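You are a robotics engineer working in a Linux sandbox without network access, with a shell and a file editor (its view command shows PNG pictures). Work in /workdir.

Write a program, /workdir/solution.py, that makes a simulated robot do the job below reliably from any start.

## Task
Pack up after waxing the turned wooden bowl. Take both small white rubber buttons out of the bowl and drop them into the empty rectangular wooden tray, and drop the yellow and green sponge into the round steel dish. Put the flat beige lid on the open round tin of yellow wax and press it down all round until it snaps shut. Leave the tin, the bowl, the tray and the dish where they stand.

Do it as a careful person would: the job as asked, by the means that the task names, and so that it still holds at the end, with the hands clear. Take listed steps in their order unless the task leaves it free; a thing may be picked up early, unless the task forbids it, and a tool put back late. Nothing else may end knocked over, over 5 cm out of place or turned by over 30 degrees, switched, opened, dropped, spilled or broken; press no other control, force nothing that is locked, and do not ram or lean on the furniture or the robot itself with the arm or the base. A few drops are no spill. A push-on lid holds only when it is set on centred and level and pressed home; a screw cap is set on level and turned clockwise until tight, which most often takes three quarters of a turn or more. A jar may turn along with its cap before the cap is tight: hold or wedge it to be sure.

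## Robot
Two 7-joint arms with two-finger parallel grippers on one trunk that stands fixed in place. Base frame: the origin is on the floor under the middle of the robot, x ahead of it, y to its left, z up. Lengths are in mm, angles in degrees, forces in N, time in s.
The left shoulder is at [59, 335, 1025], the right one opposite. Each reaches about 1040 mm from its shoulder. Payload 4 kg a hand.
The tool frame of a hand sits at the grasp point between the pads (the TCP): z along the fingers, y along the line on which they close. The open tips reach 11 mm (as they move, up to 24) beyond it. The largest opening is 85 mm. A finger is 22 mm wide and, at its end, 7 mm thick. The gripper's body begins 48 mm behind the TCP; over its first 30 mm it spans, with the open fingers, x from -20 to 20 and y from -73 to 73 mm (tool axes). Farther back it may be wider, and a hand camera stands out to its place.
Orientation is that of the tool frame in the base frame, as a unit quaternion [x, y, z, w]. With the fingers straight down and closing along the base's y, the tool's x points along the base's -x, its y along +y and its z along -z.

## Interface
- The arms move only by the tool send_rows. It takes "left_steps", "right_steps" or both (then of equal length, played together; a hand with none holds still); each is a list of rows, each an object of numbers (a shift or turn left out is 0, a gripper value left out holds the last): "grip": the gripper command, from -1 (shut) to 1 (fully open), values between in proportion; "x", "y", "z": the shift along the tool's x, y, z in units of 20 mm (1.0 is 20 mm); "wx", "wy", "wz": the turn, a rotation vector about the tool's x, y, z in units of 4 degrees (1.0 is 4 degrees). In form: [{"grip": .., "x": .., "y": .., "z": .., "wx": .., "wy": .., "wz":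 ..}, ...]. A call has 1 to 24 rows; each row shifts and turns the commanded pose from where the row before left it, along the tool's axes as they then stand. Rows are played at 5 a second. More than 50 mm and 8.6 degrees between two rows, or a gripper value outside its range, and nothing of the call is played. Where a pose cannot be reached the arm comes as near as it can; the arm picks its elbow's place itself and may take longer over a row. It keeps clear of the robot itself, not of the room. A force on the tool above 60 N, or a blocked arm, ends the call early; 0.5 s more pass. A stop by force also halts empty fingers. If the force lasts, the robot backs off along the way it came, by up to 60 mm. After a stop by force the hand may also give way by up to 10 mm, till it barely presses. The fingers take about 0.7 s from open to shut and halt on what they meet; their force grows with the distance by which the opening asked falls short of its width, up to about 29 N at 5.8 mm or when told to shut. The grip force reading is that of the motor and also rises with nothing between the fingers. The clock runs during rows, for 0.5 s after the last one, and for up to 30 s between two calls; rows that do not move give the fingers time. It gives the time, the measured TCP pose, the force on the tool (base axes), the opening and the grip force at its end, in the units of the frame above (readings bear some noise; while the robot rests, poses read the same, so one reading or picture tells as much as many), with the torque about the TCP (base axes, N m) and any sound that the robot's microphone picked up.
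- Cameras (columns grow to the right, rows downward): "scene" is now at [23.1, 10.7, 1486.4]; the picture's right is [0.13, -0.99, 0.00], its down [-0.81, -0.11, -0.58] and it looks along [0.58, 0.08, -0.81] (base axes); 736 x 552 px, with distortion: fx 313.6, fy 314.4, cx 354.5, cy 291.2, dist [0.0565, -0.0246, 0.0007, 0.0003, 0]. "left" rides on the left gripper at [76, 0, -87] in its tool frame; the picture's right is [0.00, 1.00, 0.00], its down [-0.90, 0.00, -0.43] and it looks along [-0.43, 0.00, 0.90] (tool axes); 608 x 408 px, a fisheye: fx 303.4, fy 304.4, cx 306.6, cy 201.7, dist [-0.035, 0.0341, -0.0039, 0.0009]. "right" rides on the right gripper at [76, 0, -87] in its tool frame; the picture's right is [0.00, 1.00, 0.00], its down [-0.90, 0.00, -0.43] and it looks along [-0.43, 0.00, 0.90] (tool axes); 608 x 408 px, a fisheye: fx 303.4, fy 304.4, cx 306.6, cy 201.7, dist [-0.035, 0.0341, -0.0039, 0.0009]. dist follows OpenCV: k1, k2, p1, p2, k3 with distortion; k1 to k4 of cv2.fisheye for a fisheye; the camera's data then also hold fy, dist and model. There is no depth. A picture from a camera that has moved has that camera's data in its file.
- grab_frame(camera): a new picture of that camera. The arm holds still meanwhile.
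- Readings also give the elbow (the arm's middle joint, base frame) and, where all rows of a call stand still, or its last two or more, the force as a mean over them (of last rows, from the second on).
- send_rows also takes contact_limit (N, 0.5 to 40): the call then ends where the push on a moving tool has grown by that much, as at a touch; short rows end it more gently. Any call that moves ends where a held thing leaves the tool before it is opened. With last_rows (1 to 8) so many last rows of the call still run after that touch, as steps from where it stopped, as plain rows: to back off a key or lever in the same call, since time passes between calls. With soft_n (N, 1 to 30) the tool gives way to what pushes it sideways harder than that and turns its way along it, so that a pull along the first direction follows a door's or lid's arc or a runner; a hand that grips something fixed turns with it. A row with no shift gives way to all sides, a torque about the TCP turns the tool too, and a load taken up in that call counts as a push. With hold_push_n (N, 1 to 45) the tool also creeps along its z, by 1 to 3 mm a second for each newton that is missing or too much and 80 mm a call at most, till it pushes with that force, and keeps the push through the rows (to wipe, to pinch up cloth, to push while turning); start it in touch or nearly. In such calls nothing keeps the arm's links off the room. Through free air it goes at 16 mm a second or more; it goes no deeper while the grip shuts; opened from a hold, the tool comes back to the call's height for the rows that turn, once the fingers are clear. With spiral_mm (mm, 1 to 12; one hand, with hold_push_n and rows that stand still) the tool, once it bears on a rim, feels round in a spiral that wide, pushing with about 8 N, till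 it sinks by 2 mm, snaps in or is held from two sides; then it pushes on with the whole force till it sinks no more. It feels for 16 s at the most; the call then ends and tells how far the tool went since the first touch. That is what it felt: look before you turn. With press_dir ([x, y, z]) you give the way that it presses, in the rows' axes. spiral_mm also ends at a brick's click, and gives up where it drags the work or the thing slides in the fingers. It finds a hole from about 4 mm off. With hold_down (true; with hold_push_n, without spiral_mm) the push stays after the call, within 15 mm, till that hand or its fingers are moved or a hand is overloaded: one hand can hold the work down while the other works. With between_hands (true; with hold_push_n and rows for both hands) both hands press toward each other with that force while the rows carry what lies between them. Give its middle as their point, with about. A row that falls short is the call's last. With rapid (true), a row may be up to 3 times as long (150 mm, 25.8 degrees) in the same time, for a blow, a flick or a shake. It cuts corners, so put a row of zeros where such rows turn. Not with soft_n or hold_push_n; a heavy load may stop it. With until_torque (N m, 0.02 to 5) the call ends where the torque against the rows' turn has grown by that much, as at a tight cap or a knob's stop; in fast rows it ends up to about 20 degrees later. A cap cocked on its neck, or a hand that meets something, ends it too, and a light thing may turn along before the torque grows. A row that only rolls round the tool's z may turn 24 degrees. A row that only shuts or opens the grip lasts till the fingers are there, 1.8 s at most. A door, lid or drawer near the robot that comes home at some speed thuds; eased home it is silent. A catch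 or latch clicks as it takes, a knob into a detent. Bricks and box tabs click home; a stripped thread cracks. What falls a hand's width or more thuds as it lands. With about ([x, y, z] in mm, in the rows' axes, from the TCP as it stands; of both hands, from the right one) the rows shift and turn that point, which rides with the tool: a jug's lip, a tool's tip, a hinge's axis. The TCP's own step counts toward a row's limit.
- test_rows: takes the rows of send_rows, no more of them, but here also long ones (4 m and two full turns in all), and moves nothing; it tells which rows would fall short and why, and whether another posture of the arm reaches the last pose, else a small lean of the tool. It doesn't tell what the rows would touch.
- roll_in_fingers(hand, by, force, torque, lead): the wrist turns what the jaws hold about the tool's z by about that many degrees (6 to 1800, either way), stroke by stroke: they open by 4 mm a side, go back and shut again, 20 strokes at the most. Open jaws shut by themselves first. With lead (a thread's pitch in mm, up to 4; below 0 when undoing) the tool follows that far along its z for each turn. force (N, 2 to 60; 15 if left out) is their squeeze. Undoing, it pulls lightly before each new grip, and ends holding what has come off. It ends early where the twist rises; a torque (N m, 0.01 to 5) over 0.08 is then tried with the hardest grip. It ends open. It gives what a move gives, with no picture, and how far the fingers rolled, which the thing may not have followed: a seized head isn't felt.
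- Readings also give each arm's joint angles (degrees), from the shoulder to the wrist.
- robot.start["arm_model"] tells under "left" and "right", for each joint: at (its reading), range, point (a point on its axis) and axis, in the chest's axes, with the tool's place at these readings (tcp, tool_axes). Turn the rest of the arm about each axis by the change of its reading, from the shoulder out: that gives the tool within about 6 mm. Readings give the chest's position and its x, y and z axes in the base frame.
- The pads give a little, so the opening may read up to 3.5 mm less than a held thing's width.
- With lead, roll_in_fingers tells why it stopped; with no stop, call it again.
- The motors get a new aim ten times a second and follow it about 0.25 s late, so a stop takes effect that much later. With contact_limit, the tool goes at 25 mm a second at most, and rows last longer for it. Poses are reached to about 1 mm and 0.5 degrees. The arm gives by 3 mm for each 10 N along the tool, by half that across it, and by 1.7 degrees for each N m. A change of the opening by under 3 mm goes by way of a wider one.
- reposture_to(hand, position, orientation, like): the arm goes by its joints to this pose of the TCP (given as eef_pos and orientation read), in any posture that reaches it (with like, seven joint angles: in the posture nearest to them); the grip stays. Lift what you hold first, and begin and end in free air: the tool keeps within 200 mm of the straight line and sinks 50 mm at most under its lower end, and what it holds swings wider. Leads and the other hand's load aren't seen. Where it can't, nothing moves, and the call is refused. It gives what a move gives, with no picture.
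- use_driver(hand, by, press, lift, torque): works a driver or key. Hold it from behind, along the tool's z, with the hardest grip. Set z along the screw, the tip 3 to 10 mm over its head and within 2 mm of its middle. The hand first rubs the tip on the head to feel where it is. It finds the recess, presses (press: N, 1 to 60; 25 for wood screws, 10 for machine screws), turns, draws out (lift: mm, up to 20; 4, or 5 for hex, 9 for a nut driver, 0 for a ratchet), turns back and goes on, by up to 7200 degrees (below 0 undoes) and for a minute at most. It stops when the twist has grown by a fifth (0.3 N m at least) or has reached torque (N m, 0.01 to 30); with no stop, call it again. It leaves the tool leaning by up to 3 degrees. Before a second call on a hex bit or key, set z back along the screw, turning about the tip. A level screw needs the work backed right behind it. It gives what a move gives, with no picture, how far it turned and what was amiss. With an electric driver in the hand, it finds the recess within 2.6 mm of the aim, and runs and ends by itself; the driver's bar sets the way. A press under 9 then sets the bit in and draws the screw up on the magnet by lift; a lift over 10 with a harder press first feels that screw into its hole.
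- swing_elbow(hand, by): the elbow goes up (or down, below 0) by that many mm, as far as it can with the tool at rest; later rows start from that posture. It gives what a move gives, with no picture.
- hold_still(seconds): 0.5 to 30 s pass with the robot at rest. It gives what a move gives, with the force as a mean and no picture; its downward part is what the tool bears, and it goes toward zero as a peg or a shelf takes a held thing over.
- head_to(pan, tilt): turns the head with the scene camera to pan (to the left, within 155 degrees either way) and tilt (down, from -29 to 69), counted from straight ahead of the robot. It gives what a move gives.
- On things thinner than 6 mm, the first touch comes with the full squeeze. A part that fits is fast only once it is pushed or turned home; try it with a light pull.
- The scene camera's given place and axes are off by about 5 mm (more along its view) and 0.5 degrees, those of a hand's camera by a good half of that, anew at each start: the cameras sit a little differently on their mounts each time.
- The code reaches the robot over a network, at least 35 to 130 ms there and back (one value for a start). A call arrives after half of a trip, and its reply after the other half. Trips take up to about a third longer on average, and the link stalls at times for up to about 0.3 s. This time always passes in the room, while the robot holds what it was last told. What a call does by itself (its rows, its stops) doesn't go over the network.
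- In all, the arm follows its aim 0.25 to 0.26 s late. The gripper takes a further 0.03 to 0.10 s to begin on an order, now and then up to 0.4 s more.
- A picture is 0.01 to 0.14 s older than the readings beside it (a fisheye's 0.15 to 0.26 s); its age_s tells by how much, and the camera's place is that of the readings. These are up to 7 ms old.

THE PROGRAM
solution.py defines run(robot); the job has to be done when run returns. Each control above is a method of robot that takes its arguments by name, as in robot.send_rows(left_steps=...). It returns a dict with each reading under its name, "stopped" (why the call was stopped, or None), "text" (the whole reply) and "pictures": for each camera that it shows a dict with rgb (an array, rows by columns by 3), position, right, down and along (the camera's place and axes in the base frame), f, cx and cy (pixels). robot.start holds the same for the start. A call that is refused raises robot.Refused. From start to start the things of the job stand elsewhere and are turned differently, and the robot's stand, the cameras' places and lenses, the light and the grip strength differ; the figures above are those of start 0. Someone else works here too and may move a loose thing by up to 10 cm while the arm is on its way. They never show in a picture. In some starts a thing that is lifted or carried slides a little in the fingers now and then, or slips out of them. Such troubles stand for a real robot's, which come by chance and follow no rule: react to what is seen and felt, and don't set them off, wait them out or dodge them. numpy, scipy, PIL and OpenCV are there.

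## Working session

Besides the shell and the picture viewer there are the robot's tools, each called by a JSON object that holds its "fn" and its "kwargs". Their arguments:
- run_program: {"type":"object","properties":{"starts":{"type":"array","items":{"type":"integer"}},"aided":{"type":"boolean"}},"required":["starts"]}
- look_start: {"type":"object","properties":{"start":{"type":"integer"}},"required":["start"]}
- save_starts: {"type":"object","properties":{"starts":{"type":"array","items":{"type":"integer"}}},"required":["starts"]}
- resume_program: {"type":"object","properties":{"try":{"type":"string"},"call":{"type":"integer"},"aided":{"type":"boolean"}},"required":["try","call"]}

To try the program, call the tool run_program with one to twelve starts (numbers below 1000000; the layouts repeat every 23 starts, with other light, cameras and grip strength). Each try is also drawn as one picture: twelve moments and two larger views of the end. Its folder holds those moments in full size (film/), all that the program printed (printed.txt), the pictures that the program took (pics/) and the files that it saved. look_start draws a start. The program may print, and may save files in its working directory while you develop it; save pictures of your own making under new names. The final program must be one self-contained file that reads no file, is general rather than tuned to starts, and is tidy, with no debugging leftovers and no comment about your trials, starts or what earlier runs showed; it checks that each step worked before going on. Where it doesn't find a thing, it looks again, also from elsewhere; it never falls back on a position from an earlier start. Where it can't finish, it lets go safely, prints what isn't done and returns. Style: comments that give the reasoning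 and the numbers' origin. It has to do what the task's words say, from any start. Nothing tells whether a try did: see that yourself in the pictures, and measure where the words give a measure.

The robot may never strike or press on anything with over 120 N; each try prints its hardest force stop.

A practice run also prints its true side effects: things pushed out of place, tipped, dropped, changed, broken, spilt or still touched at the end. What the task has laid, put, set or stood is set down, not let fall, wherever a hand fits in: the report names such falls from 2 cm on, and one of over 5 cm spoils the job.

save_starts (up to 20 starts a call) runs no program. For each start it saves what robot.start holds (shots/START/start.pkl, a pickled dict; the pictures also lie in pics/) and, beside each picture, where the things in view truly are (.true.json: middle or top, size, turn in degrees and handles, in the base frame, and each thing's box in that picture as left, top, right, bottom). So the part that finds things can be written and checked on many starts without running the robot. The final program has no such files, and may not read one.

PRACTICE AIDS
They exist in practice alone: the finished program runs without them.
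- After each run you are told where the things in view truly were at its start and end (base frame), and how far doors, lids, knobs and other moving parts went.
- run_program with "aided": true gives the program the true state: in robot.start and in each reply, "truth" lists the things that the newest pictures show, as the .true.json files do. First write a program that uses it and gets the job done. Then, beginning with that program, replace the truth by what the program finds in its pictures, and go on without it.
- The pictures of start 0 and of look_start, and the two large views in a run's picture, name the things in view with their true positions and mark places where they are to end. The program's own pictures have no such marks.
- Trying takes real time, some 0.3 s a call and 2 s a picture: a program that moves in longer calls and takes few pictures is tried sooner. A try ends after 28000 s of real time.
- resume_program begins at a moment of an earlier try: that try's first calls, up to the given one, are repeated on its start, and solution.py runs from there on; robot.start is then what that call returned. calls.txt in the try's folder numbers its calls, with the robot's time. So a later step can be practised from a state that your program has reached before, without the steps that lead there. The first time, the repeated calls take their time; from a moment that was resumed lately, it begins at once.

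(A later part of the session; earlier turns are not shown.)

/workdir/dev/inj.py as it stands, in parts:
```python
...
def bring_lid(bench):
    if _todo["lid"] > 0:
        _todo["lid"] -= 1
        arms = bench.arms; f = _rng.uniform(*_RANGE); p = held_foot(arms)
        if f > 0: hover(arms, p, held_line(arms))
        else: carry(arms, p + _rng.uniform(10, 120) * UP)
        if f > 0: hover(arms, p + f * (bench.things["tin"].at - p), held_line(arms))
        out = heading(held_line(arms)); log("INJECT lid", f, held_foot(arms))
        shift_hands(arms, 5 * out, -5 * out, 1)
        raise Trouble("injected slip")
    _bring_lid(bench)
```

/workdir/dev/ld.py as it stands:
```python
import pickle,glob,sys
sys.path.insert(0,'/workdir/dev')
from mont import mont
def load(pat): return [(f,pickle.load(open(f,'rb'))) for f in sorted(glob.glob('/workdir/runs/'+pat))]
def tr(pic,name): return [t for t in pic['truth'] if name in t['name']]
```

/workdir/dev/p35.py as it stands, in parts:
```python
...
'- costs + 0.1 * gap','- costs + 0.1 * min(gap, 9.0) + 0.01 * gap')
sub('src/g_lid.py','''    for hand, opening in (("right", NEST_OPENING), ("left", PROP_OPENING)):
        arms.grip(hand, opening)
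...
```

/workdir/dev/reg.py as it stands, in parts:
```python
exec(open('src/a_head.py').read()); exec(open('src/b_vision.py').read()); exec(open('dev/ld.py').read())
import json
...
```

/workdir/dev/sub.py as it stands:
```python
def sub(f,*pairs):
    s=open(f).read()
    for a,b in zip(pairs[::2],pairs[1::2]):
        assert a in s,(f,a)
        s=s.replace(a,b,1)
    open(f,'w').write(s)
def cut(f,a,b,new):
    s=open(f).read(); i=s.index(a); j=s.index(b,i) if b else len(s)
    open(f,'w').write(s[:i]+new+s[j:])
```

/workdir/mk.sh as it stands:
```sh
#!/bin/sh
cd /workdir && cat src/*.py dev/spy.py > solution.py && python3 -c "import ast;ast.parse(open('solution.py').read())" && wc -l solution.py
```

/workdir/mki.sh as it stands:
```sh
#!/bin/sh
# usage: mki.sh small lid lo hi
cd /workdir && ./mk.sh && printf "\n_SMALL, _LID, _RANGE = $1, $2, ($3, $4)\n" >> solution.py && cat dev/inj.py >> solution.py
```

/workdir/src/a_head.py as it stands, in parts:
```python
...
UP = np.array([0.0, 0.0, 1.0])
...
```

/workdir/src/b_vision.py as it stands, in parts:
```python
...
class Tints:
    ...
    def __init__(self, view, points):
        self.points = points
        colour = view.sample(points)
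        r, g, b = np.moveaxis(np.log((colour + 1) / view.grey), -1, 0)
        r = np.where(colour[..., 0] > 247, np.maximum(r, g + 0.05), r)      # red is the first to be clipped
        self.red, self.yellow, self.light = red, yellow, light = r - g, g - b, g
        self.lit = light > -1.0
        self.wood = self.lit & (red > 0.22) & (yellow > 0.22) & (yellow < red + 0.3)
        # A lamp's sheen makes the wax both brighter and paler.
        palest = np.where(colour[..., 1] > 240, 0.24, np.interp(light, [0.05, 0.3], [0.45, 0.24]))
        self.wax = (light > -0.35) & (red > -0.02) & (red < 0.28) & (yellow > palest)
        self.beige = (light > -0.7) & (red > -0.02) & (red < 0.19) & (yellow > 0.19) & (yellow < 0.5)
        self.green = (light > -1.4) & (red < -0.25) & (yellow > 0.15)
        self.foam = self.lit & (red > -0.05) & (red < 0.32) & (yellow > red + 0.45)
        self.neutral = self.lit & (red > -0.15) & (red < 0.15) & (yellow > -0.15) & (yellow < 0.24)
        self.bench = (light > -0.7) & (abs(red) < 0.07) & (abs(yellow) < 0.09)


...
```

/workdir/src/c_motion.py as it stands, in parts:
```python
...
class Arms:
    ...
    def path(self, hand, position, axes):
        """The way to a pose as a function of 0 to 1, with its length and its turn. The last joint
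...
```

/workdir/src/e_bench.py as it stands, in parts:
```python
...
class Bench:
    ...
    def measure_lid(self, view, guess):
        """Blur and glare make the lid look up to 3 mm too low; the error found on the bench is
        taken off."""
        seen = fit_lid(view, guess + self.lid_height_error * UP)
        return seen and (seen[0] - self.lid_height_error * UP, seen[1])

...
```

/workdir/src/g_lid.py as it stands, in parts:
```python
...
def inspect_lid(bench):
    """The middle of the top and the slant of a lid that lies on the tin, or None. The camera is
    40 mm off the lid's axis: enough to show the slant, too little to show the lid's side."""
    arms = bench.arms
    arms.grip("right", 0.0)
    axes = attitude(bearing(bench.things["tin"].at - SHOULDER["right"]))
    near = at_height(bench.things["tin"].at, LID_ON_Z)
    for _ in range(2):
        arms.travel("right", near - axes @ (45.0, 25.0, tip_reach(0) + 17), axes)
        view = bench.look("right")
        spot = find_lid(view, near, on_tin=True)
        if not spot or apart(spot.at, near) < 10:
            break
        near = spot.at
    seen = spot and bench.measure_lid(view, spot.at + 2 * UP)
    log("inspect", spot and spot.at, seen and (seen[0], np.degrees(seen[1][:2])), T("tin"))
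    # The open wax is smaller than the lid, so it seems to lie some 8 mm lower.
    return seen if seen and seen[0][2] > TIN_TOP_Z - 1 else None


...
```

View /workdir/view/a.png

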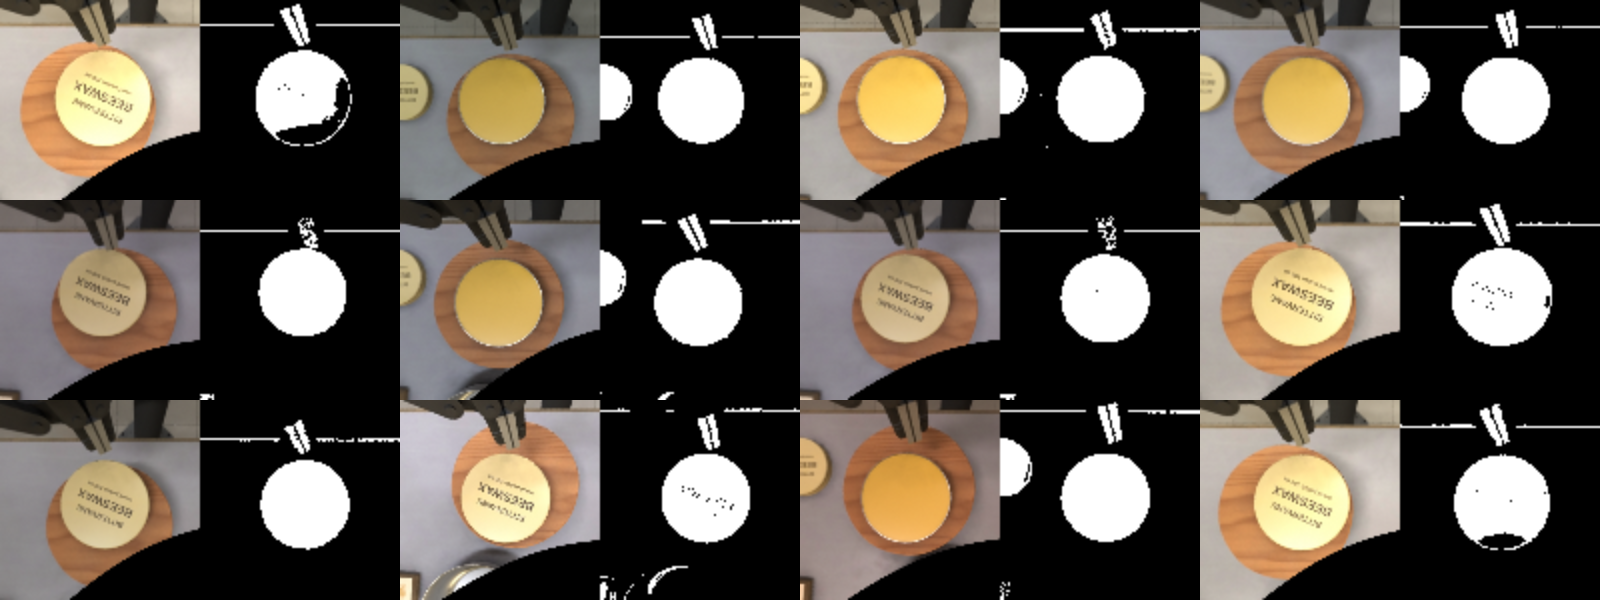

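```bash
cd /workdir && cat dev/reg.py | head -40; python3 - <<'EOF'
import sys; sys.path.insert(0,'dev')
from sub import *
sub('src/b_vision.py',
'''        # A lamp's sheen makes the wax both brighter and paler.
        palest = np.where(colour[..., 1] > 240, 0.24, np.interp(light, [0.05, 0.3], [0.45, 0.24]))
        self.wax = (light > -0.35) & (red > -0.02) & (red < 0.28) & (yellow > palest)
        self.beige = (light > -0.7) & (red > -0.02) & (red < 0.19) & (yellow > 0.19) & (yellow < 0.5)
''',
'''        # A lamp's sheen makes the wax and the lid both brighter and paler.
        glare = colour[..., 1] > 240
        palest = np.where(glare, 0.24, np.interp(light, [0.05, 0.3], [0.45, 0.24]))
        self.wax = (light > -0.35) & (red > -0.02) & (red < 0.28) & (yellow > palest)
        palest = np.where(glare, 0.11, 0.19)
        self.beige = (light > -0.7) & (red > -0.02) & (red < 0.19) & (yellow > palest) & (yellow < 0.5)
''',
'''        self.bench = (light > -0.7) & (abs(red) < 0.07) & (abs(yellow) < 0.09)
''','')
sub('src/g_lid.py',
'''    seen = spot and bench.measure_lid(view, spot.at + 2 * UP)
''','''    seen = bench.measure_lid(view, (spot.at if spot else near) + 2 * UP)
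''')
EOF
grep -n "flat.bench\|\.bench\b" src/*.py | head; ./mk.sh; python3 dev/t30.py | head -6
```

```text
exec(open('src/a_head.py').read()); exec(open('src/b_vision.py').read()); exec(open('dev/ld.py').read())
import json
np.set_printoptions(precision=2,suppress=True,linewidth=200)
N={'bowl':'turned','tin':'tin of','lid':'wax tin lid','tray':'button tray','dish':'dish'}
bc=best_cell; last={}
def best_cell(flat,scores,enough,yaw=0.):
    c=np.unravel_index(scores.argmax(),scores.shape); far=np.linalg.norm(flat.points-flat.points[c],axis=-1)>60
    last['s']=(scores.max(),scores[far].max()); return bc(flat,scores,enough,yaw)
S={}; ims=[]
for pat in sys.argv[1:]:
  for f,p in load(pat):
    if 'cam' not in p: continue
    v=View(p); scene=p['cam']=='scene'
    L=tr(p,'wax tin lid'); covered=L and L[0]['centre'][2]>900
    for k,n in N.items():
        t=tr(p,n)
        if not t or (covered and k in('tin','lid')): continue
        c=np.array(t[0]['centre'],float); d=c-v.eye
        if not scene and (d@v.axes[:,2]/np.linalg.norm(d)<np.cos(np.radians(14)) or not 160<np.linalg.norm(d)<450): continue
        s=FINDERS[k](v,None if scene else c+[20,-10,0]); e=apart(s.at,c) if s else 999
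        S.setdefault((k,scene),[]).append((e,*last['s']))
        if e>(18 if scene else 10): print(f[14:],k,round(e),np.array(last['s'])); ims.append(cv2.resize(p['rgb'],(608,408)))
for k in sorted(S):
    a=np.array(S[k]); print(k,len(a),'err max',a[:,0].max().round(1),'score min/med',a[:,1].min().round(2),np.median(a[:,1]).round(2),'second max',a[:,2].max().round(2))
if ims: mont(ims[:9],3,'view/a.png')
1378 solution.py
0.74 030_start24/snap_424_right.pkl in 0.86 out 0.01 [128. 131. 134.] [0.17 0.2  0.26] [0.37 0.73 0.87] [-0.    0.35  0.38] [-0.01  0.39  0.43]
0.77 030_start22/snap_477_right.pkl in 0.93 out 0.01 [155. 155. 162.] [0.16 0.19 0.21] [0.38 0.7  0.85] [0.02 0.36 0.38] [0.03 0.39 0.43]
0.77 030_start20/snap_517_right.pkl in 0.90 out 0.01 [176. 170. 166.] [0.1  0.16 0.2 ] [0.39 0.67 0.84] [0.01 0.34 0.38] [0.01 0.4  0.44]
0.77 029_start49/snap_250_right.pkl in 0.92 out 0.03 [133. 128. 136.] [0.08 0.09 0.1 ] [0.3  0.34 0.39] [-0.    0.35  0.39] [-0.02  0.36  0.42]
0.78 030_start23/snap_322_right.pkl in 0.93 out 0.02 [139. 140. 149.] [0.17 0.2  0.22] [0.37 0.69 0.83] [0.35 0.37 0.39] [0.37 0.4  0.43]
0.81 029_start49/snap_216_right.pkl in 0.95 out 0.01 [142. 137. 145.] [0.07 0.09 0.1 ] [0.29 0.35 0.39] [0.   0.36 0.39] [-0.02  0.38  0.42]
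```

```bash
cd /workdir && time python3 dev/reg.py '033_*/snap*.pkl' '029_*/snap*.pkl' 2>&1 | tail -30
```

```text
033_start27/snap_270_scene.pkl tray 999 [0.49 0.35]
033_start27/snap_298_scene.pkl tray 999 [0.49 0.34]
033_start27/snap_307_scene.pkl tray 27 [0.61 0.4 ]
033_start27/snap_326_scene.pkl tray 999 [0.5  0.33]
033_start28/snap_005_scene.pkl tray 23 [0.55 0.29]
033_start29/snap_179_left.pkl dish 999 [0.13 0.13]
033_start30/snap_005_scene.pkl tray 21 [0.75 0.46]
033_start30/snap_177_left.pkl dish 999 [0.19 0.19]
033_start31/snap_005_scene.pkl tray 21 [0.72 0.4 ]
033_start31/snap_177_left.pkl dish 999 [0.12 0.  ]
('bowl', False) 48 err max 6.3 score min/med 0.64 0.84 second max 0.3
('dish', False) 19 err max 999.0 score min/med 0.12 0.74 second max 0.44
('dish', True) 23 err max 14.0 score min/med 0.64 0.7 second max 0.52
('lid', False) 8 err max 5.7 score min/med 0.91 0.97 second max 0.27
('lid', True) 2 err max 14.4 score min/med 0.93 0.94 second max 0.55
('tin', False) 88 err max 7.2 score min/med 0.83 0.95 second max 0.4
('tin', True) 8 err max 12.4 score min/med 0.83 0.9 second max 0.08
('tray', False) 37 err max 5.7 score min/med 0.77 0.86 second max 0.44
('tray', True) 23 err max 999.0 score min/med 0.49 0.6 second max 0.46
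real	1m41.552s
user	1m36.000s
sys	0m2.796s
```

```bash
cd /workdir && sed -i 's/shift_hands(arms, 5 \* out, -5 \* out, 1)/shift_hands(arms, 12 * out, -12 * out, 1)/' dev/inj.py && ./mki.sh 1 0 0 1
```

```text
1378 solution.py
```

{"fn": "run_program", "kwargs": {"starts": [34,35,36,37,38,39], "aided": true}}

```text
start 34: the program ran to its end; ended at 608 s after 475 calls; force stops 0; side effects: none; picture: runs/034_start34/film.png
truly, at the start (base frame, mm): tin of beeswax polish middle [611.0, -138.0, 927.0], turned 85.0 degrees; rubber gripping button middle [728.0, 130.0, 874.0], turned -90.0 degrees; button tray middle [596.0, 416.0, 863.0], turned 106.0 degrees; rubber gripping button middle [772.0, 130.0, 874.0], turned -90.0 degrees; waxing sponge middle [750.0, 82.0, 870.0]; steel parts dish middle [812.0, -180.0, 873.0], turned 84.0 degrees; cherry bowl blank middle [630.0, -150.0, 882.0], turned -90.0 degrees; wax tin lid middle [580.0, -340.0, 855.0], turned -90.0 degrees; turned cherry bowl middle [750.0, 100.0, 882.0], turned -90.0 degrees
truly, at the end (base frame, mm): tin of beeswax polish middle [610.0, -141.0, 927.0], turned 85.0 degrees; rubber gripping button middle [516.0, 19.0, 867.0], turned 1.0 degrees; button tray middle [596.0, 416.0, 863.0], turned 106.0 degrees; waxing sponge middle [816.0, -186.0, 867.0]; steel parts dish middle [812.0, -180.0, 873.0], turned 84.0 degrees; drilled plywood strip middle [600.0, -600.0, 858.0], turned -90.0 degrees
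truly, parts that move: tool drawer slides from 0 (shut) to 330 (open) mm: 0 at the start, 0 to 0 on the way, 0 at the end; third plywood jaw slides from 0 (shut) to 18 (open) mm: 0 at the start, 0 to 0 on the way, 0 at the end; fourth plywood jaw slides from 0 (shut) to 18 (open) mm: -0 at the start, -0 to -0 on the way, -0 at the end; second plywood jaw slides from 0 (shut) to 18 (open) mm: 0 at the start, 0 to 0 on the way, 0 at the end; first plywood jaw slides from 0 (shut) to 18 (open) mm: 0 at the start, 0 to 0 on the way, 0 at the end; fixings drawer slides from 0 (shut) to 330 (open) mm: 0 at the start, 0 to 0 on the way, 0 at the end; drill stop button slides from 0 (shut) to 3 (open) mm: -0 at the start, -0 to -0 on the way, -0 at the end; drill spindle turns from 0 (shut) to 360 (open) degrees: 0 at the start, 0 to 0 on the way, 0 at the end
Trying again with the button: injected slip.
Trying again with the button: injected slip.
Trying again with the button: a pose is out of reach.
Trying again with the button: a pose is out of reach.
Trying again with the button: a pose is out of reach.
Trying again with the button: a pose is out of reach.
Trying again with the button: a pose is out of reach.
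Trying again with the button: a pose is out of reach.
Not done: put both buttons into the tray (not every button was seen there).
Trying again with the sponge: injected slip.

start 35: the program ran to its end; ended at 261 s after 180 calls; force stops 0; side effects: none; picture: runs/034_start35/film.png
truly, at the start (base frame, mm): tin of beeswax polish middle [634.0, -201.0, 927.0], turned -138.0 degrees; rubber gripping button middle [728.0, 80.0, 874.0], turned -90.0 degrees; button tray middle [616.0, 362.0, 863.0], turned -82.0 degrees; rubber gripping button middle [772.0, 80.0, 874.0], turned -90.0 degrees; waxing sponge middle [750.0, 32.0, 870.0]; steel parts dish middle [836.0, -154.0, 873.0], turned -1.0 degrees; drilled plywood strip middle [600.0, -650.0, 858.0], turned -90.0 degrees
truly, at the end (base frame, mm): tin of beeswax polish middle [636.0, -199.0, 927.0], turned -138.0 degrees; rubber gripping button middle [733.0, 78.0, 874.0], turned -86.0 degrees; button tray middle [616.0, 362.0, 863.0], turned -82.0 degrees; rubber gripping button middle [776.0, 82.0, 874.0], turned -86.0 degrees; waxing sponge middle [844.0, -144.0, 867.0]; steel parts dish middle [829.0, -159.0, 873.0], turned 0.0 degrees; drilled plywood strip middle [600.0, -650.0, 858.0], turned -90.0 degrees
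truly, parts that move: tool drawer slides from 0 (shut) to 330 (open) mm: 0 at the start, 0 to 0 on the way, 0 at the end; press ram slides from 0 (shut) to 29 (open) mm: 0 at the start, 0 to 0 on the way, 0 at the end; fourth plywood jaw slides from 0 (shut) to 18 (open) mm: -0 at the start, -0 to -0 on the way, -0 at the end; third plywood jaw slides from 0 (shut) to 18 (open) mm: 0 at the start, 0 to 0 on the way, 0 at the end; finishing drawer slides from 0 (shut) to 330 (open) mm: 0 at the start, 0 to 0 on the way, 0 at the end; slotted anvil plate turns from 0 (shut) to 270 (open) degrees: 0 at the start, 0 to 0 on the way, 0 at the end; second plywood jaw slides from 0 (shut) to 18 (open) mm: 0 at the start, 0 to 0 on the way, 0 at the end; first plywood jaw slides from 0 (shut) to 18 (open) mm: 0 at the start, 0 to 0 on the way, 0 at the end
Not done: put both buttons into the tray (it found no way there; nothing moved).
Trying again with the sponge: injected slip.

start 36: the program ran to its end; ended at 739 s after 543 calls; force stops 0; side effects: none; picture: runs/034_start36/film.png
truly, at the start (base frame, mm): tin of beeswax polish middle [555.0, -150.0, 927.0], turned -90.0 degrees; rubber gripping button middle [678.0, 130.0, 874.0], turned -90.0 degrees; button tray middle [627.0, 354.0, 863.0], turned -104.0 degrees; rubber gripping button middle [722.0, 130.0, 874.0], turned -90.0 degrees; waxing sponge middle [700.0, 82.0, 870.0]; steel parts dish middle [780.0, -170.0, 873.0], turned -90.0 degrees; cherry bowl blank middle [580.0, -150.0, 882.0], turned -90.0 degrees; wax tin lid middle [530.0, -340.0, 855.0], turned -90.0 degrees; turned cherry bowl middle [700.0, 100.0, 882.0], turned -90.0 degrees; drilled plywood strip middle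 [735.0, -400.0, 858.0], turned -94.0 degrees
truly, at the end (base frame, mm): tin of beeswax polish middle [574.0, -150.0, 927.0], turned -90.0 degrees; rubber gripping button middle [610.0, 335.0, 864.0], turned 78.0 degrees; button tray middle [606.0, 366.0, 863.0], turned -82.0 degrees; rubber gripping button middle [621.0, 382.0, 865.0], turned -38.0 degrees; waxing sponge middle [779.0, -174.0, 867.0]; steel parts dish middle [780.0, -170.0, 873.0], turned -90.0 degrees; drilled plywood strip middle [550.0, -600.0, 858.0], turned -90.0 degrees
truly, parts that move: tool drawer slides from 0 (shut) to 330 (open) mm: 0 at the start, 0 to 0 on the way, 0 at the end; third plywood jaw slides from 0 (shut) to 18 (open) mm: 0 at the start, 0 to 0 on the way, 0 at the end; fourth plywood jaw slides from 0 (shut) to 18 (open) mm: -0 at the start, -0 to -0 on the way, -0 at the end; press ram slides from 0 (shut) to 29 (open) mm: 0 at the start, 0 to 0 on the way, 0 at the end; second plywood jaw slides from 0 (shut) to 18 (open) mm: 0 at the start, 0 to 0 on the way, 0 at the end; fixings drawer slides from 0 (shut) to 330 (open) mm: 0 at the start, 0 to 0 on the way, 0 at the end; drill stop button slides from 0 (shut) to 3 (open) mm: -0 at the start, -0 to -0 on the way, -0 at the end; drill start button slides from 0 (shut) to 3 (open) mm: -0 at the start, -0 to -0 on the way, -0 at the end
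Trying again with the button: injected slip.
Trying again with the button: injected slip.
Trying again with the button: the tray is not to be seen.
Trying again with the button: the fingers closed on nothing.
Trying again with the sponge: injected slip.

start 37: the program ran to its end; ended at 796 s after 593 calls; force stops 0; side effects: none; picture: runs/034_start37/film.png
truly, at the start (base frame, mm): tin of beeswax polish middle [702.0, -111.0, 927.0], turned -176.0 degrees; rubber gripping button middle [778.0, 180.0, 874.0], turned -90.0 degrees; button tray middle [584.0, 462.0, 863.0], turned 78.0 degrees; rubber gripping button middle [822.0, 180.0, 874.0], turned -90.0 degrees; waxing sponge middle [800.0, 132.0, 870.0]; steel parts dish middle [887.0, -175.0, 873.0], turned -2.0 degrees; cherry bowl blank middle [680.0, -100.0, 882.0], turned -90.0 degrees; wax tin lid middle [630.0, -290.0, 855.0], turned -90.0 degrees
truly, at the end (base frame, mm): tin of beeswax polish middle [695.0, -110.0, 927.0], turned -175.0 degrees; rubber gripping button middle [576.0, 431.0, 872.0], turned 114.0 degrees; button tray middle [584.0, 462.0, 863.0], turned 78.0 degrees; rubber gripping button middle [552.0, 505.0, 864.0], turned -179.0 degrees; waxing sponge middle [885.0, -173.0, 884.0]; steel parts dish middle [887.0, -175.0, 873.0], turned -2.0 degrees; drilled plywood strip middle [650.0, -550.0, 858.0], turned -90.0 degrees
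truly, parts that move: tool drawer slides from 0 (shut) to 330 (open) mm: 0 at the start, 0 to 0 on the way, 0 at the end; third plywood jaw slides from 0 (shut) to 18 (open) mm: 0 at the start, 0 to 0 on the way, 0 at the end; fourth plywood jaw slides from 0 (shut) to 18 (open) mm: -0 at the start, -0 to -0 on the way, -0 at the end; press ram slides from 0 (shut) to 29 (open) mm: 0 at the start, 0 to 0 on the way, 0 at the end; second plywood jaw slides from 0 (shut) to 18 (open) mm: 0 at the start, 0 to 0 on the way, 0 at the end; first plywood jaw slides from 0 (shut) to 18 (open) mm: 0 at the start, 0 to 0 on the way, 0 at the end; fixings drawer slides from 0 (shut) to 330 (open) mm: 0 at the start, 0 to 0 on the way, 0 at the end; slotted anvil plate turns from 0 (shut) to 270 (open) degrees: 0 at the start, 0 to 0 on the way, 0 at the end
Trying again with the button: injected slip.
Trying again with the button: injected slip.
Trying again with the button: a move ended early: stopped in row 6 (left hand): the held thing left the tool; the commanded pose is now the measured one.
Not done: put both buttons into the tray (not every button was seen there).
Trying again with the sponge: injected slip.

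start 38: the program ran to its end; ended at 653 s after 486 calls; force stops 0; side effects: none; picture: runs/034_start38/film.png
truly, at the start (base frame, mm): tin of beeswax polish middle [643.0, -189.0, 927.0], turned -22.0 degrees; rubber gripping button middle [728.0, 80.0, 874.0], turned -90.0 degrees; button tray middle [556.0, 371.0, 863.0], turned 45.0 degrees; rubber gripping button middle [772.0, 80.0, 874.0], turned -90.0 degrees; waxing sponge middle [750.0, 32.0, 870.0]; steel parts dish middle [823.0, -231.0, 873.0], turned 14.0 degrees; drilled plywood strip middle [600.0, -650.0, 858.0], turned -90.0 degrees
truly, at the end (base frame, mm): tin of beeswax polish middle [649.0, -191.0, 927.0], turned -21.0 degrees; rubber gripping button middle [686.0, 174.0, 859.0], turned 8.0 degrees; button tray middle [556.0, 371.0, 863.0], turned 45.0 degrees; rubber gripping button middle [666.0, 160.0, 859.0], turned 5.0 degrees; waxing sponge middle [817.0, -231.0, 867.0]; steel parts dish middle [823.0, -231.0, 873.0], turned 14.0 degrees; drilled plywood strip middle [600.0, -650.0, 858.0], turned -90.0 degrees
truly, parts that move: tool drawer slides from 0 (shut) to 330 (open) mm: 0 at the start, 0 to 0 on the way, 0 at the end; third plywood jaw slides from 0 (shut) to 18 (open) mm: 0 at the start, 0 to 0 on the way, 0 at the end; fourth plywood jaw slides from 0 (shut) to 18 (open) mm: -0 at the start, -0 to -0 on the way, -0 at the end; second plywood jaw slides from 0 (shut) to 18 (open) mm: 0 at the start, 0 to 0 on the way, 0 at the end; first plywood jaw slides from 0 (shut) to 18 (open) mm: 0 at the start, 0 to 0 on the way, 0 at the end; fixings drawer slides from 0 (shut) to 330 (open) mm: 0 at the start, 0 to 0 on the way, 0 at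 the end; chuck pinion turns from 0 (shut) to 3240 (open) degrees: 0 at the start, 0 to 0 on the way, 0 at the end; press ram slides from 0 (shut) to 29 (open) mm: 0 at the start, 0 to 0 on the way, 0 at the end
Trying again with the button: injected slip.
Trying again with the button: injected slip.
Trying again with the button: the fingers closed on nothing.
Trying again with the button: the fingers met something on the way down.
Trying again with the button: the fingers met something on the way down.
Trying again with the button: the fingers met something on the way down.
Trying again with the button: the fingers met something on the way down.
Trying again with the button: the fingers met something on the way down.
Not done: put both buttons into the tray (not every button was seen there).
Trying again with the sponge: injected slip.

start 39: the program ran to its end; ended at 520 s after 406 calls; force stops 0; side effects: none; picture: runs/034_start39/film.png
truly, at the start (base frame, mm): tin of beeswax polish middle [644.0, -158.0, 927.0], turned 164.0 degrees; rubber gripping button middle [728.0, 130.0, 874.0], turned -90.0 degrees; button tray middle [589.0, 441.0, 863.0], turned -93.0 degrees; rubber gripping button middle [772.0, 130.0, 874.0], turned -90.0 degrees; waxing sponge middle [750.0, 82.0, 870.0]; steel parts dish middle [819.0, -153.0, 873.0], turned 13.0 degrees; drilled plywood strip middle [600.0, -600.0, 858.0], turned -90.0 degrees; wax tin lid middle [580.0, -340.0, 855.0], turned -90.0 degrees
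truly, at the end (base frame, mm): tin of beeswax polish middle [644.0, -159.0, 927.0], turned 164.0 degrees; rubber gripping button middle [593.0, 474.0, 864.0], turned -69.0 degrees; button tray middle [589.0, 441.0, 863.0], turned -93.0 degrees; rubber gripping button middle [552.0, 379.0, 872.0], turned -117.0 degrees; waxing sponge middle [797.0, -12.0, 873.0]; steel parts dish middle [819.0, -153.0, 873.0], turned 13.0 degrees; drilled plywood strip middle [600.0, -600.0, 858.0], turned -90.0 degrees
truly, parts that move: tool drawer slides from 0 (shut) to 330 (open) mm: 0 at the start, 0 to 0 on the way, 0 at the end; third plywood jaw slides from 0 (shut) to 18 (open) mm: 0 at the start, 0 to 0 on the way, 0 at the end; fourth plywood jaw slides from 0 (shut) to 18 (open) mm: -0 at the start, -0 to -0 on the way, -0 at the end; press ram slides from 0 (shut) to 29 (open) mm: 0 at the start, 0 to 0 on the way, 0 at the end; second plywood jaw slides from 0 (shut) to 18 (open) mm: 0 at the start, 0 to 0 on the way, 0 at the end; first plywood jaw slides from 0 (shut) to 18 (open) mm: 0 at the start, 0 to 0 on the way, 0 at the end; fixings drawer slides from 0 (shut) to 330 (open) mm: 0 at the start, 0 to 0 on the way, 0 at the end; drill stop button slides from 0 (shut) to 3 (open) mm: -0 at the start, -0 to -0 on the way, -0 at the end
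Trying again with the button: injected slip.
Trying again with the button: injected slip.
Trying again with the sponge: injected slip.
Not done: put the sponge into the dish (not every sponge was seen there).
```

```bash
cd /workdir && head -12 runs/034_start35/log.txt | cut -c1-220; head -14 runs/034_start35/calls.txt; for s in 34 36 37 38 39; do echo == $s; grep -vE "held \[|press|touch|inspect|bias|wax \[|line |NOTE.*snap|\] tin " runs/034_start$s/log.txt | cut -c1-215 | head -42; done
```

```text
[18#5] PRINT Not done: put both buttons into the tray (it found no way there; nothing moved).
[46#24] mount right [ 3.8  0.8 -1.1  0.   0.2 -0.1] [ 634.  -200.1  939. ] 0.11 [([634, -201, 927], 0)]
[54#32] plan [748.5  28.2 893. ] (89.43385745383684, ([ 8.4, 19.8,  0. ])) 84.0 [750.5  33.  883. ] (54, 40, 26.0) [([728, 80, 874], 0), ([772, 80, 874], 0)] [([750, 32, 870], None)]
[64#37] at [-0.8 -0.8  0.4] [-0.3  1.   0.2]
[65#38] gripped 21.4 4.9 [-1.4 -1.   2. ]
[70#42] INJECT sponge 0.18 [ 736.4  -14.1 1005. ]
[72#43] PRINT Trying again with the sponge: injected slip.
[80#51] plan [781.1  36.4 897. ] (-52.726493439732316, ([19.1, 14.5,  0. ])) 85.0 [785.   39.3 883. ] (54, 40, 26.0) [([728, 80, 874], 0), ([772, 80, 874], 0)] [([786, 38, 877], None)]
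[90#56] at [-0.  -1.   0.8] [0.4 0.  0.4]
[91#57] gripped 24.7 2.7 [-1.1 -0.7  2.1]
[97#61] MOVED turned cherry bowl [750.  50. 882.] -> [757.  50. 882.] since 79.5 hands [750, 260]
[105#64] set [-0.1 -0.2 -3. ] (-46.714160933075654, ([17.5, 16.5,  0. ])) 24.7 1.5
1 6.8 s reposture_to
2 15.3 s reposture_to
3 16.5 s head_to
4 17.6 s hold_still
5 17.7 s grab_frame
6 21.9 s reposture_to
7 25.6 s reposture_to
8 26.5 s send_rows
9 27.6 s hold_still
10 27.6 s grab_frame
11 30.6 s send_rows
12 31.7 s hold_still
13 31.8 s grab_frame
14 35.8 s send_rows
== 34
[44#23] mount left [ 0.6  1.1  3.4  0.2 -0.4  0.4] [ 610.3 -137.6  939. ] 0.15 [([611, -138, 927], 0)]
[52#31] plan [726.5 131.2 889.8] (-47.03281060778184, ([ 3.4, -3.7,  0. ])) 63.0 [727.5 130.2 891. ] (19, 19, 34.0) [([728, 130, 874], 0), ([772, 130, 874], 0)] [([750, 82, 870], None)]
[66#37] at [-1.9  0.5 -0.2] [ 0.1  0.6 -0.3]
[67#38] gripped 18.6 33.8 [-0.6  0.2  0.3]
[72#41] NOTE 41 heard: thud
[73#42] INJECT button 0.21 [ 679.4  188.2 1004.7]
[74#43] PRINT Trying again with the button: injected slip.
[81#51] plan [768.9 130.9 891.8] (-86.43563402629093, ([ 8.3, -4.5,  0. ])) 63.0 [771.2 129.6 891. ] (19, 19, 34.0) [([516, 19, 867], 180), ([772, 130, 874], 0)] [([750, 82, 870], None)]
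[94#58] at [ 0.8 -0.7 -0.5] [ 0.3 -0.5  0. ]
[96#59] gripped 18.8 34.3 [0.  0.8 0.2]
[101#62] NOTE 62 heard: thud, thud
[102#63] NOTE 63 heard: thud, thud, thud, thud
[102#63] INJECT button 0.59 [ 614.2  286.6 1014.6]
[103#64] PRINT Trying again with the button: injected slip.
[138#98]   find [467.  501.7 869. ] [445.5 507.7 869. ]
[142#101] NOTE 101 left hand out of reach, approached as far as the arm can: row 1 (row 1: joint 4 at its end (1 is at the shoulder); short by 18.0 mm and 0.0 degrees)
[142#102] NOTE 102 left hand out of reach, approached as far as the arm can: row 1 (row 1: joint 4 at its end (1 is at the shoulder); short by 20.0 mm and 0.0 degrees)
[143#103] NOTE 103 left hand out of reach, approached as far as the arm can: row 1 (row 1: joint 4 at its end (1 is at the shoulder); short by 22.0 mm and 0.0 degrees)
[143#103] PRINT Trying again with the button: a pose is out of reach.
[170#129]   find [467.  535.9 869. ] [444.5 541.8 869. ]
[173#132] NOTE 132 left hand out of reach, approached as far as the arm can: row 2 (row 2: joint 4 at its end (1 is at the shoulder); short by 30.0 mm and 0.0 degrees)
[174#133] NOTE 133 left hand out of reach, approached as far as the arm can: row 1 (row 1: joint 4 at its end (1 is at the shoulder); short by 32.0 mm and 0.0 degrees)
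[175#134] NOTE 134 left hand out of reach, approached as far as the arm can: row 1 (row 1: joint 4 at its end (1 is at the shoulder); short by 28.0 mm and 0.0 degrees)
[175#134] PRINT Trying again with the button: a pose is out of reach.
[184#140] NOTE 140 left hand out of reach, approached as far as the arm can: row 1
[184#140] elbow left [11, 46.4, -24.1, 37.9, 19.4, 82.9, -6.6]
[207#161]   find [468.  551.3 869. ] []
[210#166]   find [468.  564.3 869. ] [444.5 568.2 869. ]
[218#169] NOTE 169 left hand out of reach, approached as far as the arm can: row 2 (row 2: joint 4 at its end (1 is at the shoulder); short by 10.0 mm and 0.0 degrees)
[224#174] NOTE 174 left hand out of reach, approached as far as the arm can: row 1
[224#174] elbow left [-77.3, -10.3, -36.1, 138.5, -49.8, 14.9, 52.6]
[230#178] NOTE 178 left hand out of reach, approached as far as the arm can: row 1
[230#178] elbow left [-165.1, -17.6, -128.9, 88.2, -17.7, 69.4, 19.2]
[233#182]   find [466.  553.3 869. ] [444.5 547.2 869. ]
[235#184] NOTE 184 left hand out of reach, approached as far as the arm can: row 1
[235#184] elbow left [-162.8, -15.6, -119.3, 106.5, -19.4, 55, 22.4]
[238#186] NOTE 186 left hand out of reach, approached as far as the arm can: row 2 (row 2: joint 4 at its end (1 is at the shoulder); short by 16.0 mm and 0.0 degrees)
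[240#187] NOTE 187 left hand out of reach, approached as far as the arm can: row 1 (row 1: joint 4 at its end (1 is at the shoulder); short by 9.0 mm and 1.0 degrees)
[241#188] NOTE 188 left hand out of reach, approached as far as the arm can: row 1 (row 1: joint 4 at its end (1 is at the shoulder); short by 11.0 mm and 1.0 degrees)
[241#188] PRINT Trying again with the button: a pose is out of reach.
[244#191] NOTE 191 left hand out of reach, approached as far as the arm can: row 1
[244#191] elbow left [-161.6, 13, -135.2, 138.5, 40.4, 14.3, -36.3]
== 36
[36#16] MOVED tin of beeswax polish [ 555. -150.  927.] -> [ 583. -161.  927.] since 29.6 hands [104, 559]
[66#40] mount left [ 0.1 -0.4  4.   0.   0.3 -0.1] [ 584.  -159.4  939. ] 0.2 [([583, -161, 927], 0)]
[73#48] plan [678.8 130.7 888.9] (-48.245833048952996, ([0., 0., 0.])) 63.0 [678.8 130.7 891. ] (19, 19, 34.0) [([678, 130, 874], 0), ([722, 130, 874], 0)] [([700, 82, 870], None)]
[88#53] at [2.5 2.8 0.5] [ 0.  -0.1  0.1]
[89#54] gripped 18.6 39.8 [-0.5 -0.3  0.1]
[95#58] INJECT button 0.15 [ 659.4  166.8 1004.4]
[96#59] PRINT Trying again with the button: injected slip.
[103#67] plan [700.2 134.8 888.9] (-87.33684479590082, ([0., 0., 0.])) 63.0 [700.2 134.8 876. ] (34, 19, 19.0) [([701, 130, 866], 83), ([737, 102, 867], 72)] [([700, 82, 870], None)]
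[113#72] at [0.7 0.1 0. ] [-0.4 -0.6  0.1]
[114#73] gripped 19.2 39.4 [-0.6 -0.1  0. ]
[119#76] NOTE 76 heard: thud
[121#77] INJECT button 0.55 [ 612.2  254.7 1013.9]
[122#78] PRINT Trying again with the button: injected slip.
[129#86] plan [738.8 101.9 885.8] (-18.926182382120107, ([ 4.7, -1.6,  0. ])) 27.0 [740.1 101.4 876. ] (34, 19, 19.0) [([575, 268, 867], 180), ([737, 102, 867], 72)] [([700, 82, 870], None)]
[140#93] at [-0.7  0.3  2.7] [-0.6  0.1  0.6]
[141#94] gripped 19.3 39.5 [-0.6  0.3 -0.2]
[155#102] set [-1.8 -1.6  0. ] (-0.8270194851739159, ([ 5. , -0.1,  0. ])) 19.3 40.0
[164#112] there [(([621.5, 332.6, 874. ]), 19.0)] [([575, 268, 867], 180), ([618, 332, 864], 83)] [([699, 82, 870], None)]
[190#138]   find [574.7 271.6 869. ] [576.2 270.6 869. ]
[195#143] plan [576.2 270.6 880.9] (-17.101225779483794, ([0., 0., 0.])) 78.0 [576.2 270.6 869. ] (34, 19, 19.0) [([575, 268, 867], 180), ([618, 332, 864], 83)] [([699, 82, 870], None)]
[208#149] at [ 2.4 -0.9 -1.4] [ 0.6 -0.4 -1. ]
[214#150] gripped 23.9 39.8 [ 0.3  0.4 -0.1]
[347#240] PRINT Trying again with the button: the tray is not to be seen.
[378#269]   find [572.3 270.4 869. ] [573.3 270.2 869. ]
[383#274] plan [562.  271.2 889.6] (-37.248069937853074, ([49.6, -4.4,  0. ])) 78.0 [573.3 270.2 869. ] (34, 19, 19.0) [([572, 269, 868], 176), ([626, 378, 864], 83)] [([699, 82, 870], None)]
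[393#280] at [-2.7 -0.5 -0.7] [ 0.3 -1.6 -0.3]
[395#281] gripped 0.1 31.3 [ 0.6 -1.6 11. ]
[397#282] PRINT Trying again with the button: the fingers closed on nothing.
[403#287] MOVED button tray [629. 350. 863.] -> [605. 366. 863.] since 382.8 hands [311, 1049]
[422#308]   find [673.7 216.9 869. ] [672.2 217.9 869. ]
[427#313] plan [672.7 220.6 879.4] (79.19131978148842, ([-1.9, -9.8,  0. ])) 27.0 [672.2 217.9 869. ] (34, 19, 19.0) [([672, 216, 859], 83), ([620, 382, 865], 98)] [([699, 82, 870], None)]
[440#319] at [1.3 0.3 1.4] [-1.1 -0.4 -0.5]
[441#320] gripped 18.9 40.3 [0.1 0.  0.4]
[455#327] set [-0.1 -2.4 -0.7] (0.35855653046931657, ([-10. ,  -0.1,   0. ])) 18.6 40.3
[465#337] there [(([606.9, 336. , 874. ]), 19.0), (([622.7, 385.2, 874. ]), 19.0)] [([610, 335, 864], 83), ([621, 382, 865], 98)] [([699, 82, 870], None)]
[493#357] mount right [-0.4  2.7  0.7 -0.1  0.3 -0.1] [ 582.9 -161.5  939. ] 0.13 [([583, -161, 927], 0)]
[501#365] plan [694.6  81.5 891. ] (3.121720852881787, ([15. ,  0.8,  0. ])) 85.0 [697.6  81.7 883. ] (54, 40, 26.0) [([610, 335, 864], 83), ([621, 382, 865], 98)] [([699, 82, 870], None)]
[510#371] at [-2.1  1.4 -0.7] [0.1 0.1 0.4]
[513#372] gripped 26.7 6.0 [-0.9 -0.8  4.8]
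[518#376] INJECT sponge 0.38 [ 692.4  -20.5 1012.7]
[519#377] PRINT Trying again with the sponge: injected slip.
[542#402]   find [677.3 -96.9 876. ] [676.7 -99.8 876. ]
== 37
[45#23] mount left [ 2.2 -3.4 -0.4  0.3  0.1 -0.1] [ 700.6 -111.3  939. ] 0.19 [([702, -111, 927], 0)]
[53#31] plan [774.7 185.5 895.3] (-72.25100967407339, ([  7.6, -23.8,   0. ])) 37.0 [776.7 179.1 891. ] (19, 19, 34.0) [([778, 180, 874], 0), ([822, 180, 874], 0)] [([800, 132, 870], None)]
[66#36] at [-0.7 -1.4 -0.4] [-0.4  0.5  0.7]
[67#37] gripped 18.4 35.6 [-0.2  0.1  0.1]
[72#41] INJECT button 0.1 [ 749.5  211.8 1002.7]
[73#42] PRINT Trying again with the button: injected slip.
[81#50] plan [815.4 179.4 893.4] (69.12736674283022, ([16.7, -1.2,  0. ])) 63.0 [820.  179.1 891. ] (19, 19, 34.0) [([769, 162, 866], 83), ([822, 180, 874], 0)] [([800, 131, 870], None)]
[93#55] at [-0.  -0.1 -0.9] [-0.8  0.3 -0.1]
[95#56] gripped 18.8 35.7 [0.  0.  0.6]
[100#59] NOTE 59 heard: thud
[102#60] INJECT button 0.73 [ 594.3  379.7 1019.7]
[103#61] PRINT Trying again with the button: injected slip.
[111#69] plan [761.3 160.2 886.4] (6.100302247056793, ([9.9, 1.1, 0. ])) 37.0 [764.  160.5 876. ] (34, 19, 19.0) [([769, 162, 866], 83), ([552, 505, 864], 84)] [([800, 131, 870], None)]
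[120#74] at [-0.4 -1.1  3.9] [-0.5 -0.1  1. ]
[121#75] gripped 18.3 35.7 [ 0.7  1.4 -0.4]
[124#76] STOP 76 stopped in row 6 (left hand): the held thing left the tool; the commanded pose is now the measured one
[125#77] PRINT Trying again with the button: a move ended early: stopped in row 6 (left hand): the held thing left the tool; the commanded pose is now the measured one.
[129#81] MOVED waxing sponge [800. 131. 870.] -> [807. 134. 870.] since 110.7 hands [195, 923]
[132#85] plan [765.3 149.9 890.4] (-14.682509266555558, ([ 9.7, -2.5,  0. ])) 63.0 [767.9 149.2 891. ] (19, 19, 34.0) [([768, 150, 874], 180), ([552, 505, 864], 84)] [([807, 134, 870], None)]
[144#91] at [ 0.2 -0.  -0.8] [0.  0.4 0.3]
[145#92] gripped 19.5 35.9 [-0.5  0.1  0.9]
[159#99] set [-0.6 -1.  -0.5] (10.659205880307647, ([9.8, 1.8, 0. ])) 19.0 36.1
[169#109] there [(([549.4, 503.1, 874. ]), 19.0), (([574.7, 431.5, 889. ]), 34.0)] [([576, 431, 872], 180), ([552, 505, 864], 83)] [([807, 134, 870], None)]
[203#138]   find [698.9  37.9 869. ] []
[220#152]   find [517.  261.4 869. ] []
[235#163]   find [ 725.8 -102.8  869. ] []
[246#171]   find [516.  472.7 869. ] []
[250#176]   find [516.  485.7 869. ] []
[267#190]   find [518.  582.9 869. ] [501.5 584.9 869. ]
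[281#200]   find [518.  595.9 869. ] [498.5 595.9 869. ]
[300#213]   find [520.5 467.8 869. ] []
[304#218]   find [517.  487.7 869. ] []
[324#235]   find [703.9  81.3 869. ] []
[343#249]   find [516.  309.8 869. ] []
[348#254]   find [524.   82.8 869. ] [502.   75.8 869. ]
[367#270]   find [695.3 -51.9 869. ] []
[380#281]   find [694.9  23.5 869. ] []
[405#301]   find [ 723.  -114.2  869. ] []
[417#309]   find [519. 537. 869.] [500.5 541.9 869. ]
[428#319]   find [518. 559. 869.] [500. 564. 869.]
[455#341]   find [519. 538. 869.] [500.5 544.9 869. ]
[465#351]   find [518. 556. 869.] [499. 561. 869.]
== 38
[45#23] mount left [-2.  -4.7  1.   0.2  0.2 -0.4] [ 643.3 -189.9  939. ] 0.13 [([643, -189, 927], 0)]
[52#31] plan [726.5  84.6 891.3] (-70.97449791700802, ([  8.1, -23.6,   0. ])) 37.0 [728.7  78.3 891. ] (19, 19, 34.0) [([728, 80, 874], 0), ([772, 80, 874], 0)] [([750, 32, 870], None)]
[66#37] at [ 0.1 -0.4 -0.7] [-0.2  0.7 -0.6]
[67#38] gripped 19.0 43.8 [0.1 0.2 0.9]
[72#41] NOTE 41 heard: thud
[73#42] INJECT button 0.22 [ 676.7  146.2 1004.2]
[74#43] PRINT Trying again with the button: injected slip.
[81#51] plan [769.9  82.6 893. ] (-90.83606211426928, ([  7.9, -15. ,   0. ])) 63.0 [772.1  78.5 891. ] (19, 19, 34.0) [([693, 178, 859], 83), ([772, 80, 874], 0)] [([750, 32, 870], None)]
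[94#57] at [ 2.3 -1.   0.3] [ 0.4 -0.1 -0.4]
[95#58] gripped 19.0 43.6 [ 0.5 -0.1 -0.4]
[102#61] NOTE 61 heard: thud
[104#62] INJECT button 0.72 [ 568.9  288.8 1016.4]
[105#63] PRINT Trying again with the button: injected slip.
[132#88]   find [662.4 155.7 869. ] [660.9 158.7 869. ]
[137#93] plan [660.9 158.7 877.9] (-76.32970188437588, ([0., 0., 0.])) 63.0 [660.9 158.7 869. ] (34, 19, 19.0) [([693, 178, 859], 83), ([660, 159, 859], 83)] [([750, 32, 870], None)]
[149#98] at [0.1 2.5 8.9] [-0.3 -0.2  2.3]
[150#99] STOP 99 stopped in row 1 (left hand): the held thing left the tool; the commanded pose is now the measured one
[150#99] gripped 0.0 35.2 [-0.8  0.5  1.4]
[152#100] PRINT Trying again with the button: the fingers closed on nothing.
[181#126]   find [666.5 158.3 869. ] [666.5 159.3 869. ]
[186#131] plan [666.4 160.7 878.8] (-86.1308265432329, ([ 0.3, -5. ,  0. ])) 37.0 [666.5 159.3 869. ] (34, 19, 19.0) [([687, 174, 859], 83), ([666, 160, 859], 83)] [([750, 32, 870], None)]
[199#137] at [-0.8  0.5 12.1] [0.8 0.3 0.1]
[199#137] PRINT Trying again with the button: the fingers met something on the way down.
[226#163]   find [666.6 159.2 869. ] [666.6 159.2 869. ]
[230#168] plan [666.5 160.6 878.8] (-86.13701154436706, ([ 0.3, -5. ,  0. ])) 37.0 [666.6 159.2 869. ] (34, 19, 19.0) [([686, 174, 859], 83), ([666, 160, 859], 83)] [([750, 32, 870], None)]
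[242#173] at [-0.7  1.1 12. ] [ 0.1 -0.7  0.9]
[242#173] PRINT Trying again with the button: the fingers met something on the way down.
[268#199]   find [666.8 158.7 869. ] [666.8 159.7 869. ]
[273#204] plan [666.8 159.7 877.9] (-86.0884733122823, ([0., 0., 0.])) 37.0 [666.8 159.7 869. ] (34, 19, 19.0) [([686, 174, 859], 83), ([666, 160, 859], 83)] [([750, 32, 870], None)]
[284#209] at [-0.2  0.9 12.1] [0.2 0.  0.5]
[284#209] PRINT Trying again with the button: the fingers met something on the way down.
[314#235]   find [666.6 159.6 869. ] [666.6 158.6 869. ]
[319#240] plan [666.6 158.6 877.9] (-86.18920625702694, ([0., 0., 0.])) 37.0 [666.6 158.6 869. ] (34, 19, 19.0) [([686, 174, 859], 83), ([666, 160, 859], 83)] [([750, 32, 870], None)]
[332#247] at [ 0.  -0.2 11.9] [-0.7 -0.7  1.1]
[332#247] PRINT Trying again with the button: the fingers met something on the way down.
[359#273]   find [666.6 159.4 869. ] [666.6 159.4 869. ]
[364#278] plan [666.5 160.8 878.8] (-86.11960718605197, ([ 0.3, -5. ,  0. ])) 37.0 [666.6 159.4 869. ] (34, 19, 19.0) [([686, 174, 859], 83), ([666, 160, 859], 83)] [([750, 32, 870], None)]
[376#284] at [-0.4 -0.5 11.6] [-0.1 -0.4  1.4]
[376#284] PRINT Trying again with the button: the fingers met something on the way down.
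[376#284] PRINT Not done: put both buttons into the tray (not every button was seen there).
[404#304] mount right [-0.4 -0.  -2.6  0.1  0.1 -0.4] [ 642.1 -188.9  939. ] 0.15 [([643, -189, 927], 0)]
[412#312] plan [744.9  32.2 887.4] (-1.9914937951241751, ([20. , -0.7,  0. ])) 85.0 [749.  32. 883.] (54, 40, 26.0) [([686, 174, 859], 83), ([666, 160, 859], 83)] [([750, 32, 870], None)]
== 39
[46#23] mount left [-1.4 -1.  -1.5 -0.4  0.1 -0.1] [ 644.7 -157.2  939. ] 0.2 [([644, -158, 927], 0)]
[54#31] plan [729.  132.6 894.4] (-87.02611103305341, ([  0.5, -10. ,   0. ])) 37.0 [729.1 129.8 891. ] (19, 19, 34.0) [([728, 130, 874], 0), ([772, 130, 874], 0)] [([750, 82, 870], None)]
[68#36] at [ 0.8 -0.3 -1.1] [ 0.  -0.3  0.2]
[69#37] gripped 18.9 38.6 [ 0.3  0.4 -0.2]
[74#41] INJECT button 0.08 [ 700.6  160.3 1002.6]
[76#42] PRINT Trying again with the button: injected slip.
[84#50] plan [770.6 131.8 891.8] (-86.33329314155326, ([ 8.3, -4.4,  0. ])) 63.0 [772.9 130.5 891. ] (19, 19, 34.0) [([723, 123, 867], 73), ([772, 130, 874], 0)] [([751, 81, 870], None)]
[96#55] at [ 0.4 -0.5 -0.1] [0.1 0.4 0.2]
[97#56] gripped 18.8 39.2 [0.2 0.4 0.1]
[103#59] NOTE 59 heard: thud
[104#60] INJECT button 0.84 [ 569.9  390.4 1022.1]
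[105#61] PRINT Trying again with the button: injected slip.
[113#69] plan [718.1 127.2 890.4] (-47.61471340984014, ([ 6.7, -7.4,  0. ])) 63.0 [719.9 125.2 876. ] (34, 19, 19.0) [([723, 123, 867], 73), ([551, 379, 872], 180)] [([751, 81, 870], None)]
[123#75] at [ 0.5  0.4 -0.7] [-0.7 -0.2 -0.7]
[124#76] gripped 19.0 38.8 [-0.2 -0.8 -0.3]
[137#83] set [-0.2  1.   0.3] (14.437907493402596, ([9.7, 2.5, 0. ])) 19.0 38.9
[146#93] there [(([553.3, 379.4, 889. ]), 34.0), (([591. , 473.7, 874. ]), 19.0)] [([593, 474, 864], 83), ([552, 379, 872], 180)] [([750, 81, 870], None)]
[193#131] mount right [ 1.7 -1.2  5.8 -0.2 -0.2  0. ] [ 644.1 -159.   939. ] 0.16 [([644, -158, 927], 0)]
[201#139] plan [745.5  80.4 887.7] (0.9996396710101402, ([25. ,  0.4,  0. ])) 72.0 [750.5  80.5 883. ] (54, 40, 26.0) [([593, 474, 864], 83), ([552, 379, 872], 180)] [([750, 81, 870], None)]
[211#144] at [0.6 0.7 0.5] [ 1.1 -0.5 -1.2]
[213#145] gripped 26.1 6.8 [ 0.4 -0.3  4.6]
[219#149] INJECT sponge 0.31 [ 740.3   -0.9 1010.5]
[220#150] PRINT Trying again with the sponge: injected slip.
[246#175]   find [795.4 -12.4 890. ] [797.3 -12.9 890. ]
[259#188]   find [796.6 -12.4 890. ] [797.3 -12.8 890. ]
[281#210]   find [792.6 -27.6 890. ] [797.1 -13.4 890. ]
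[304#234]   find [775.5 -14.8 904. ] [796.9 -12.8 890. ]
[316#246]   find [796.6 -14.  890. ] [797.  -12.9 890. ]
[329#259]   find [792.3 -28.  890. ] [796.9 -13.3 890. ]
[342#272]   find [792.4 -28.2 890. ] [797.2 -13.4 890. ]
[355#285]   find [796.8 -12.5 890. ] [797.1 -13.  890. ]
[367#298]   find [796.  -12.5 890. ] [797.1 -12.9 890. ]
[377#308] NOTE 308 right hand out of reach, approached as far as the arm can: row 1
[377#308] elbow right [-0.6, 29.3, -30.2, 68.2, 16.6, 74.2, -10.8]
[383#314] PRINT Not done: put the sponge into the dish (not every sponge was seen there).
[434#349] MOVED wax tin lid [ 580. -341. 1024.] -> [ 643. -160. 1024.] since 427.9 hands [242, 153]
```

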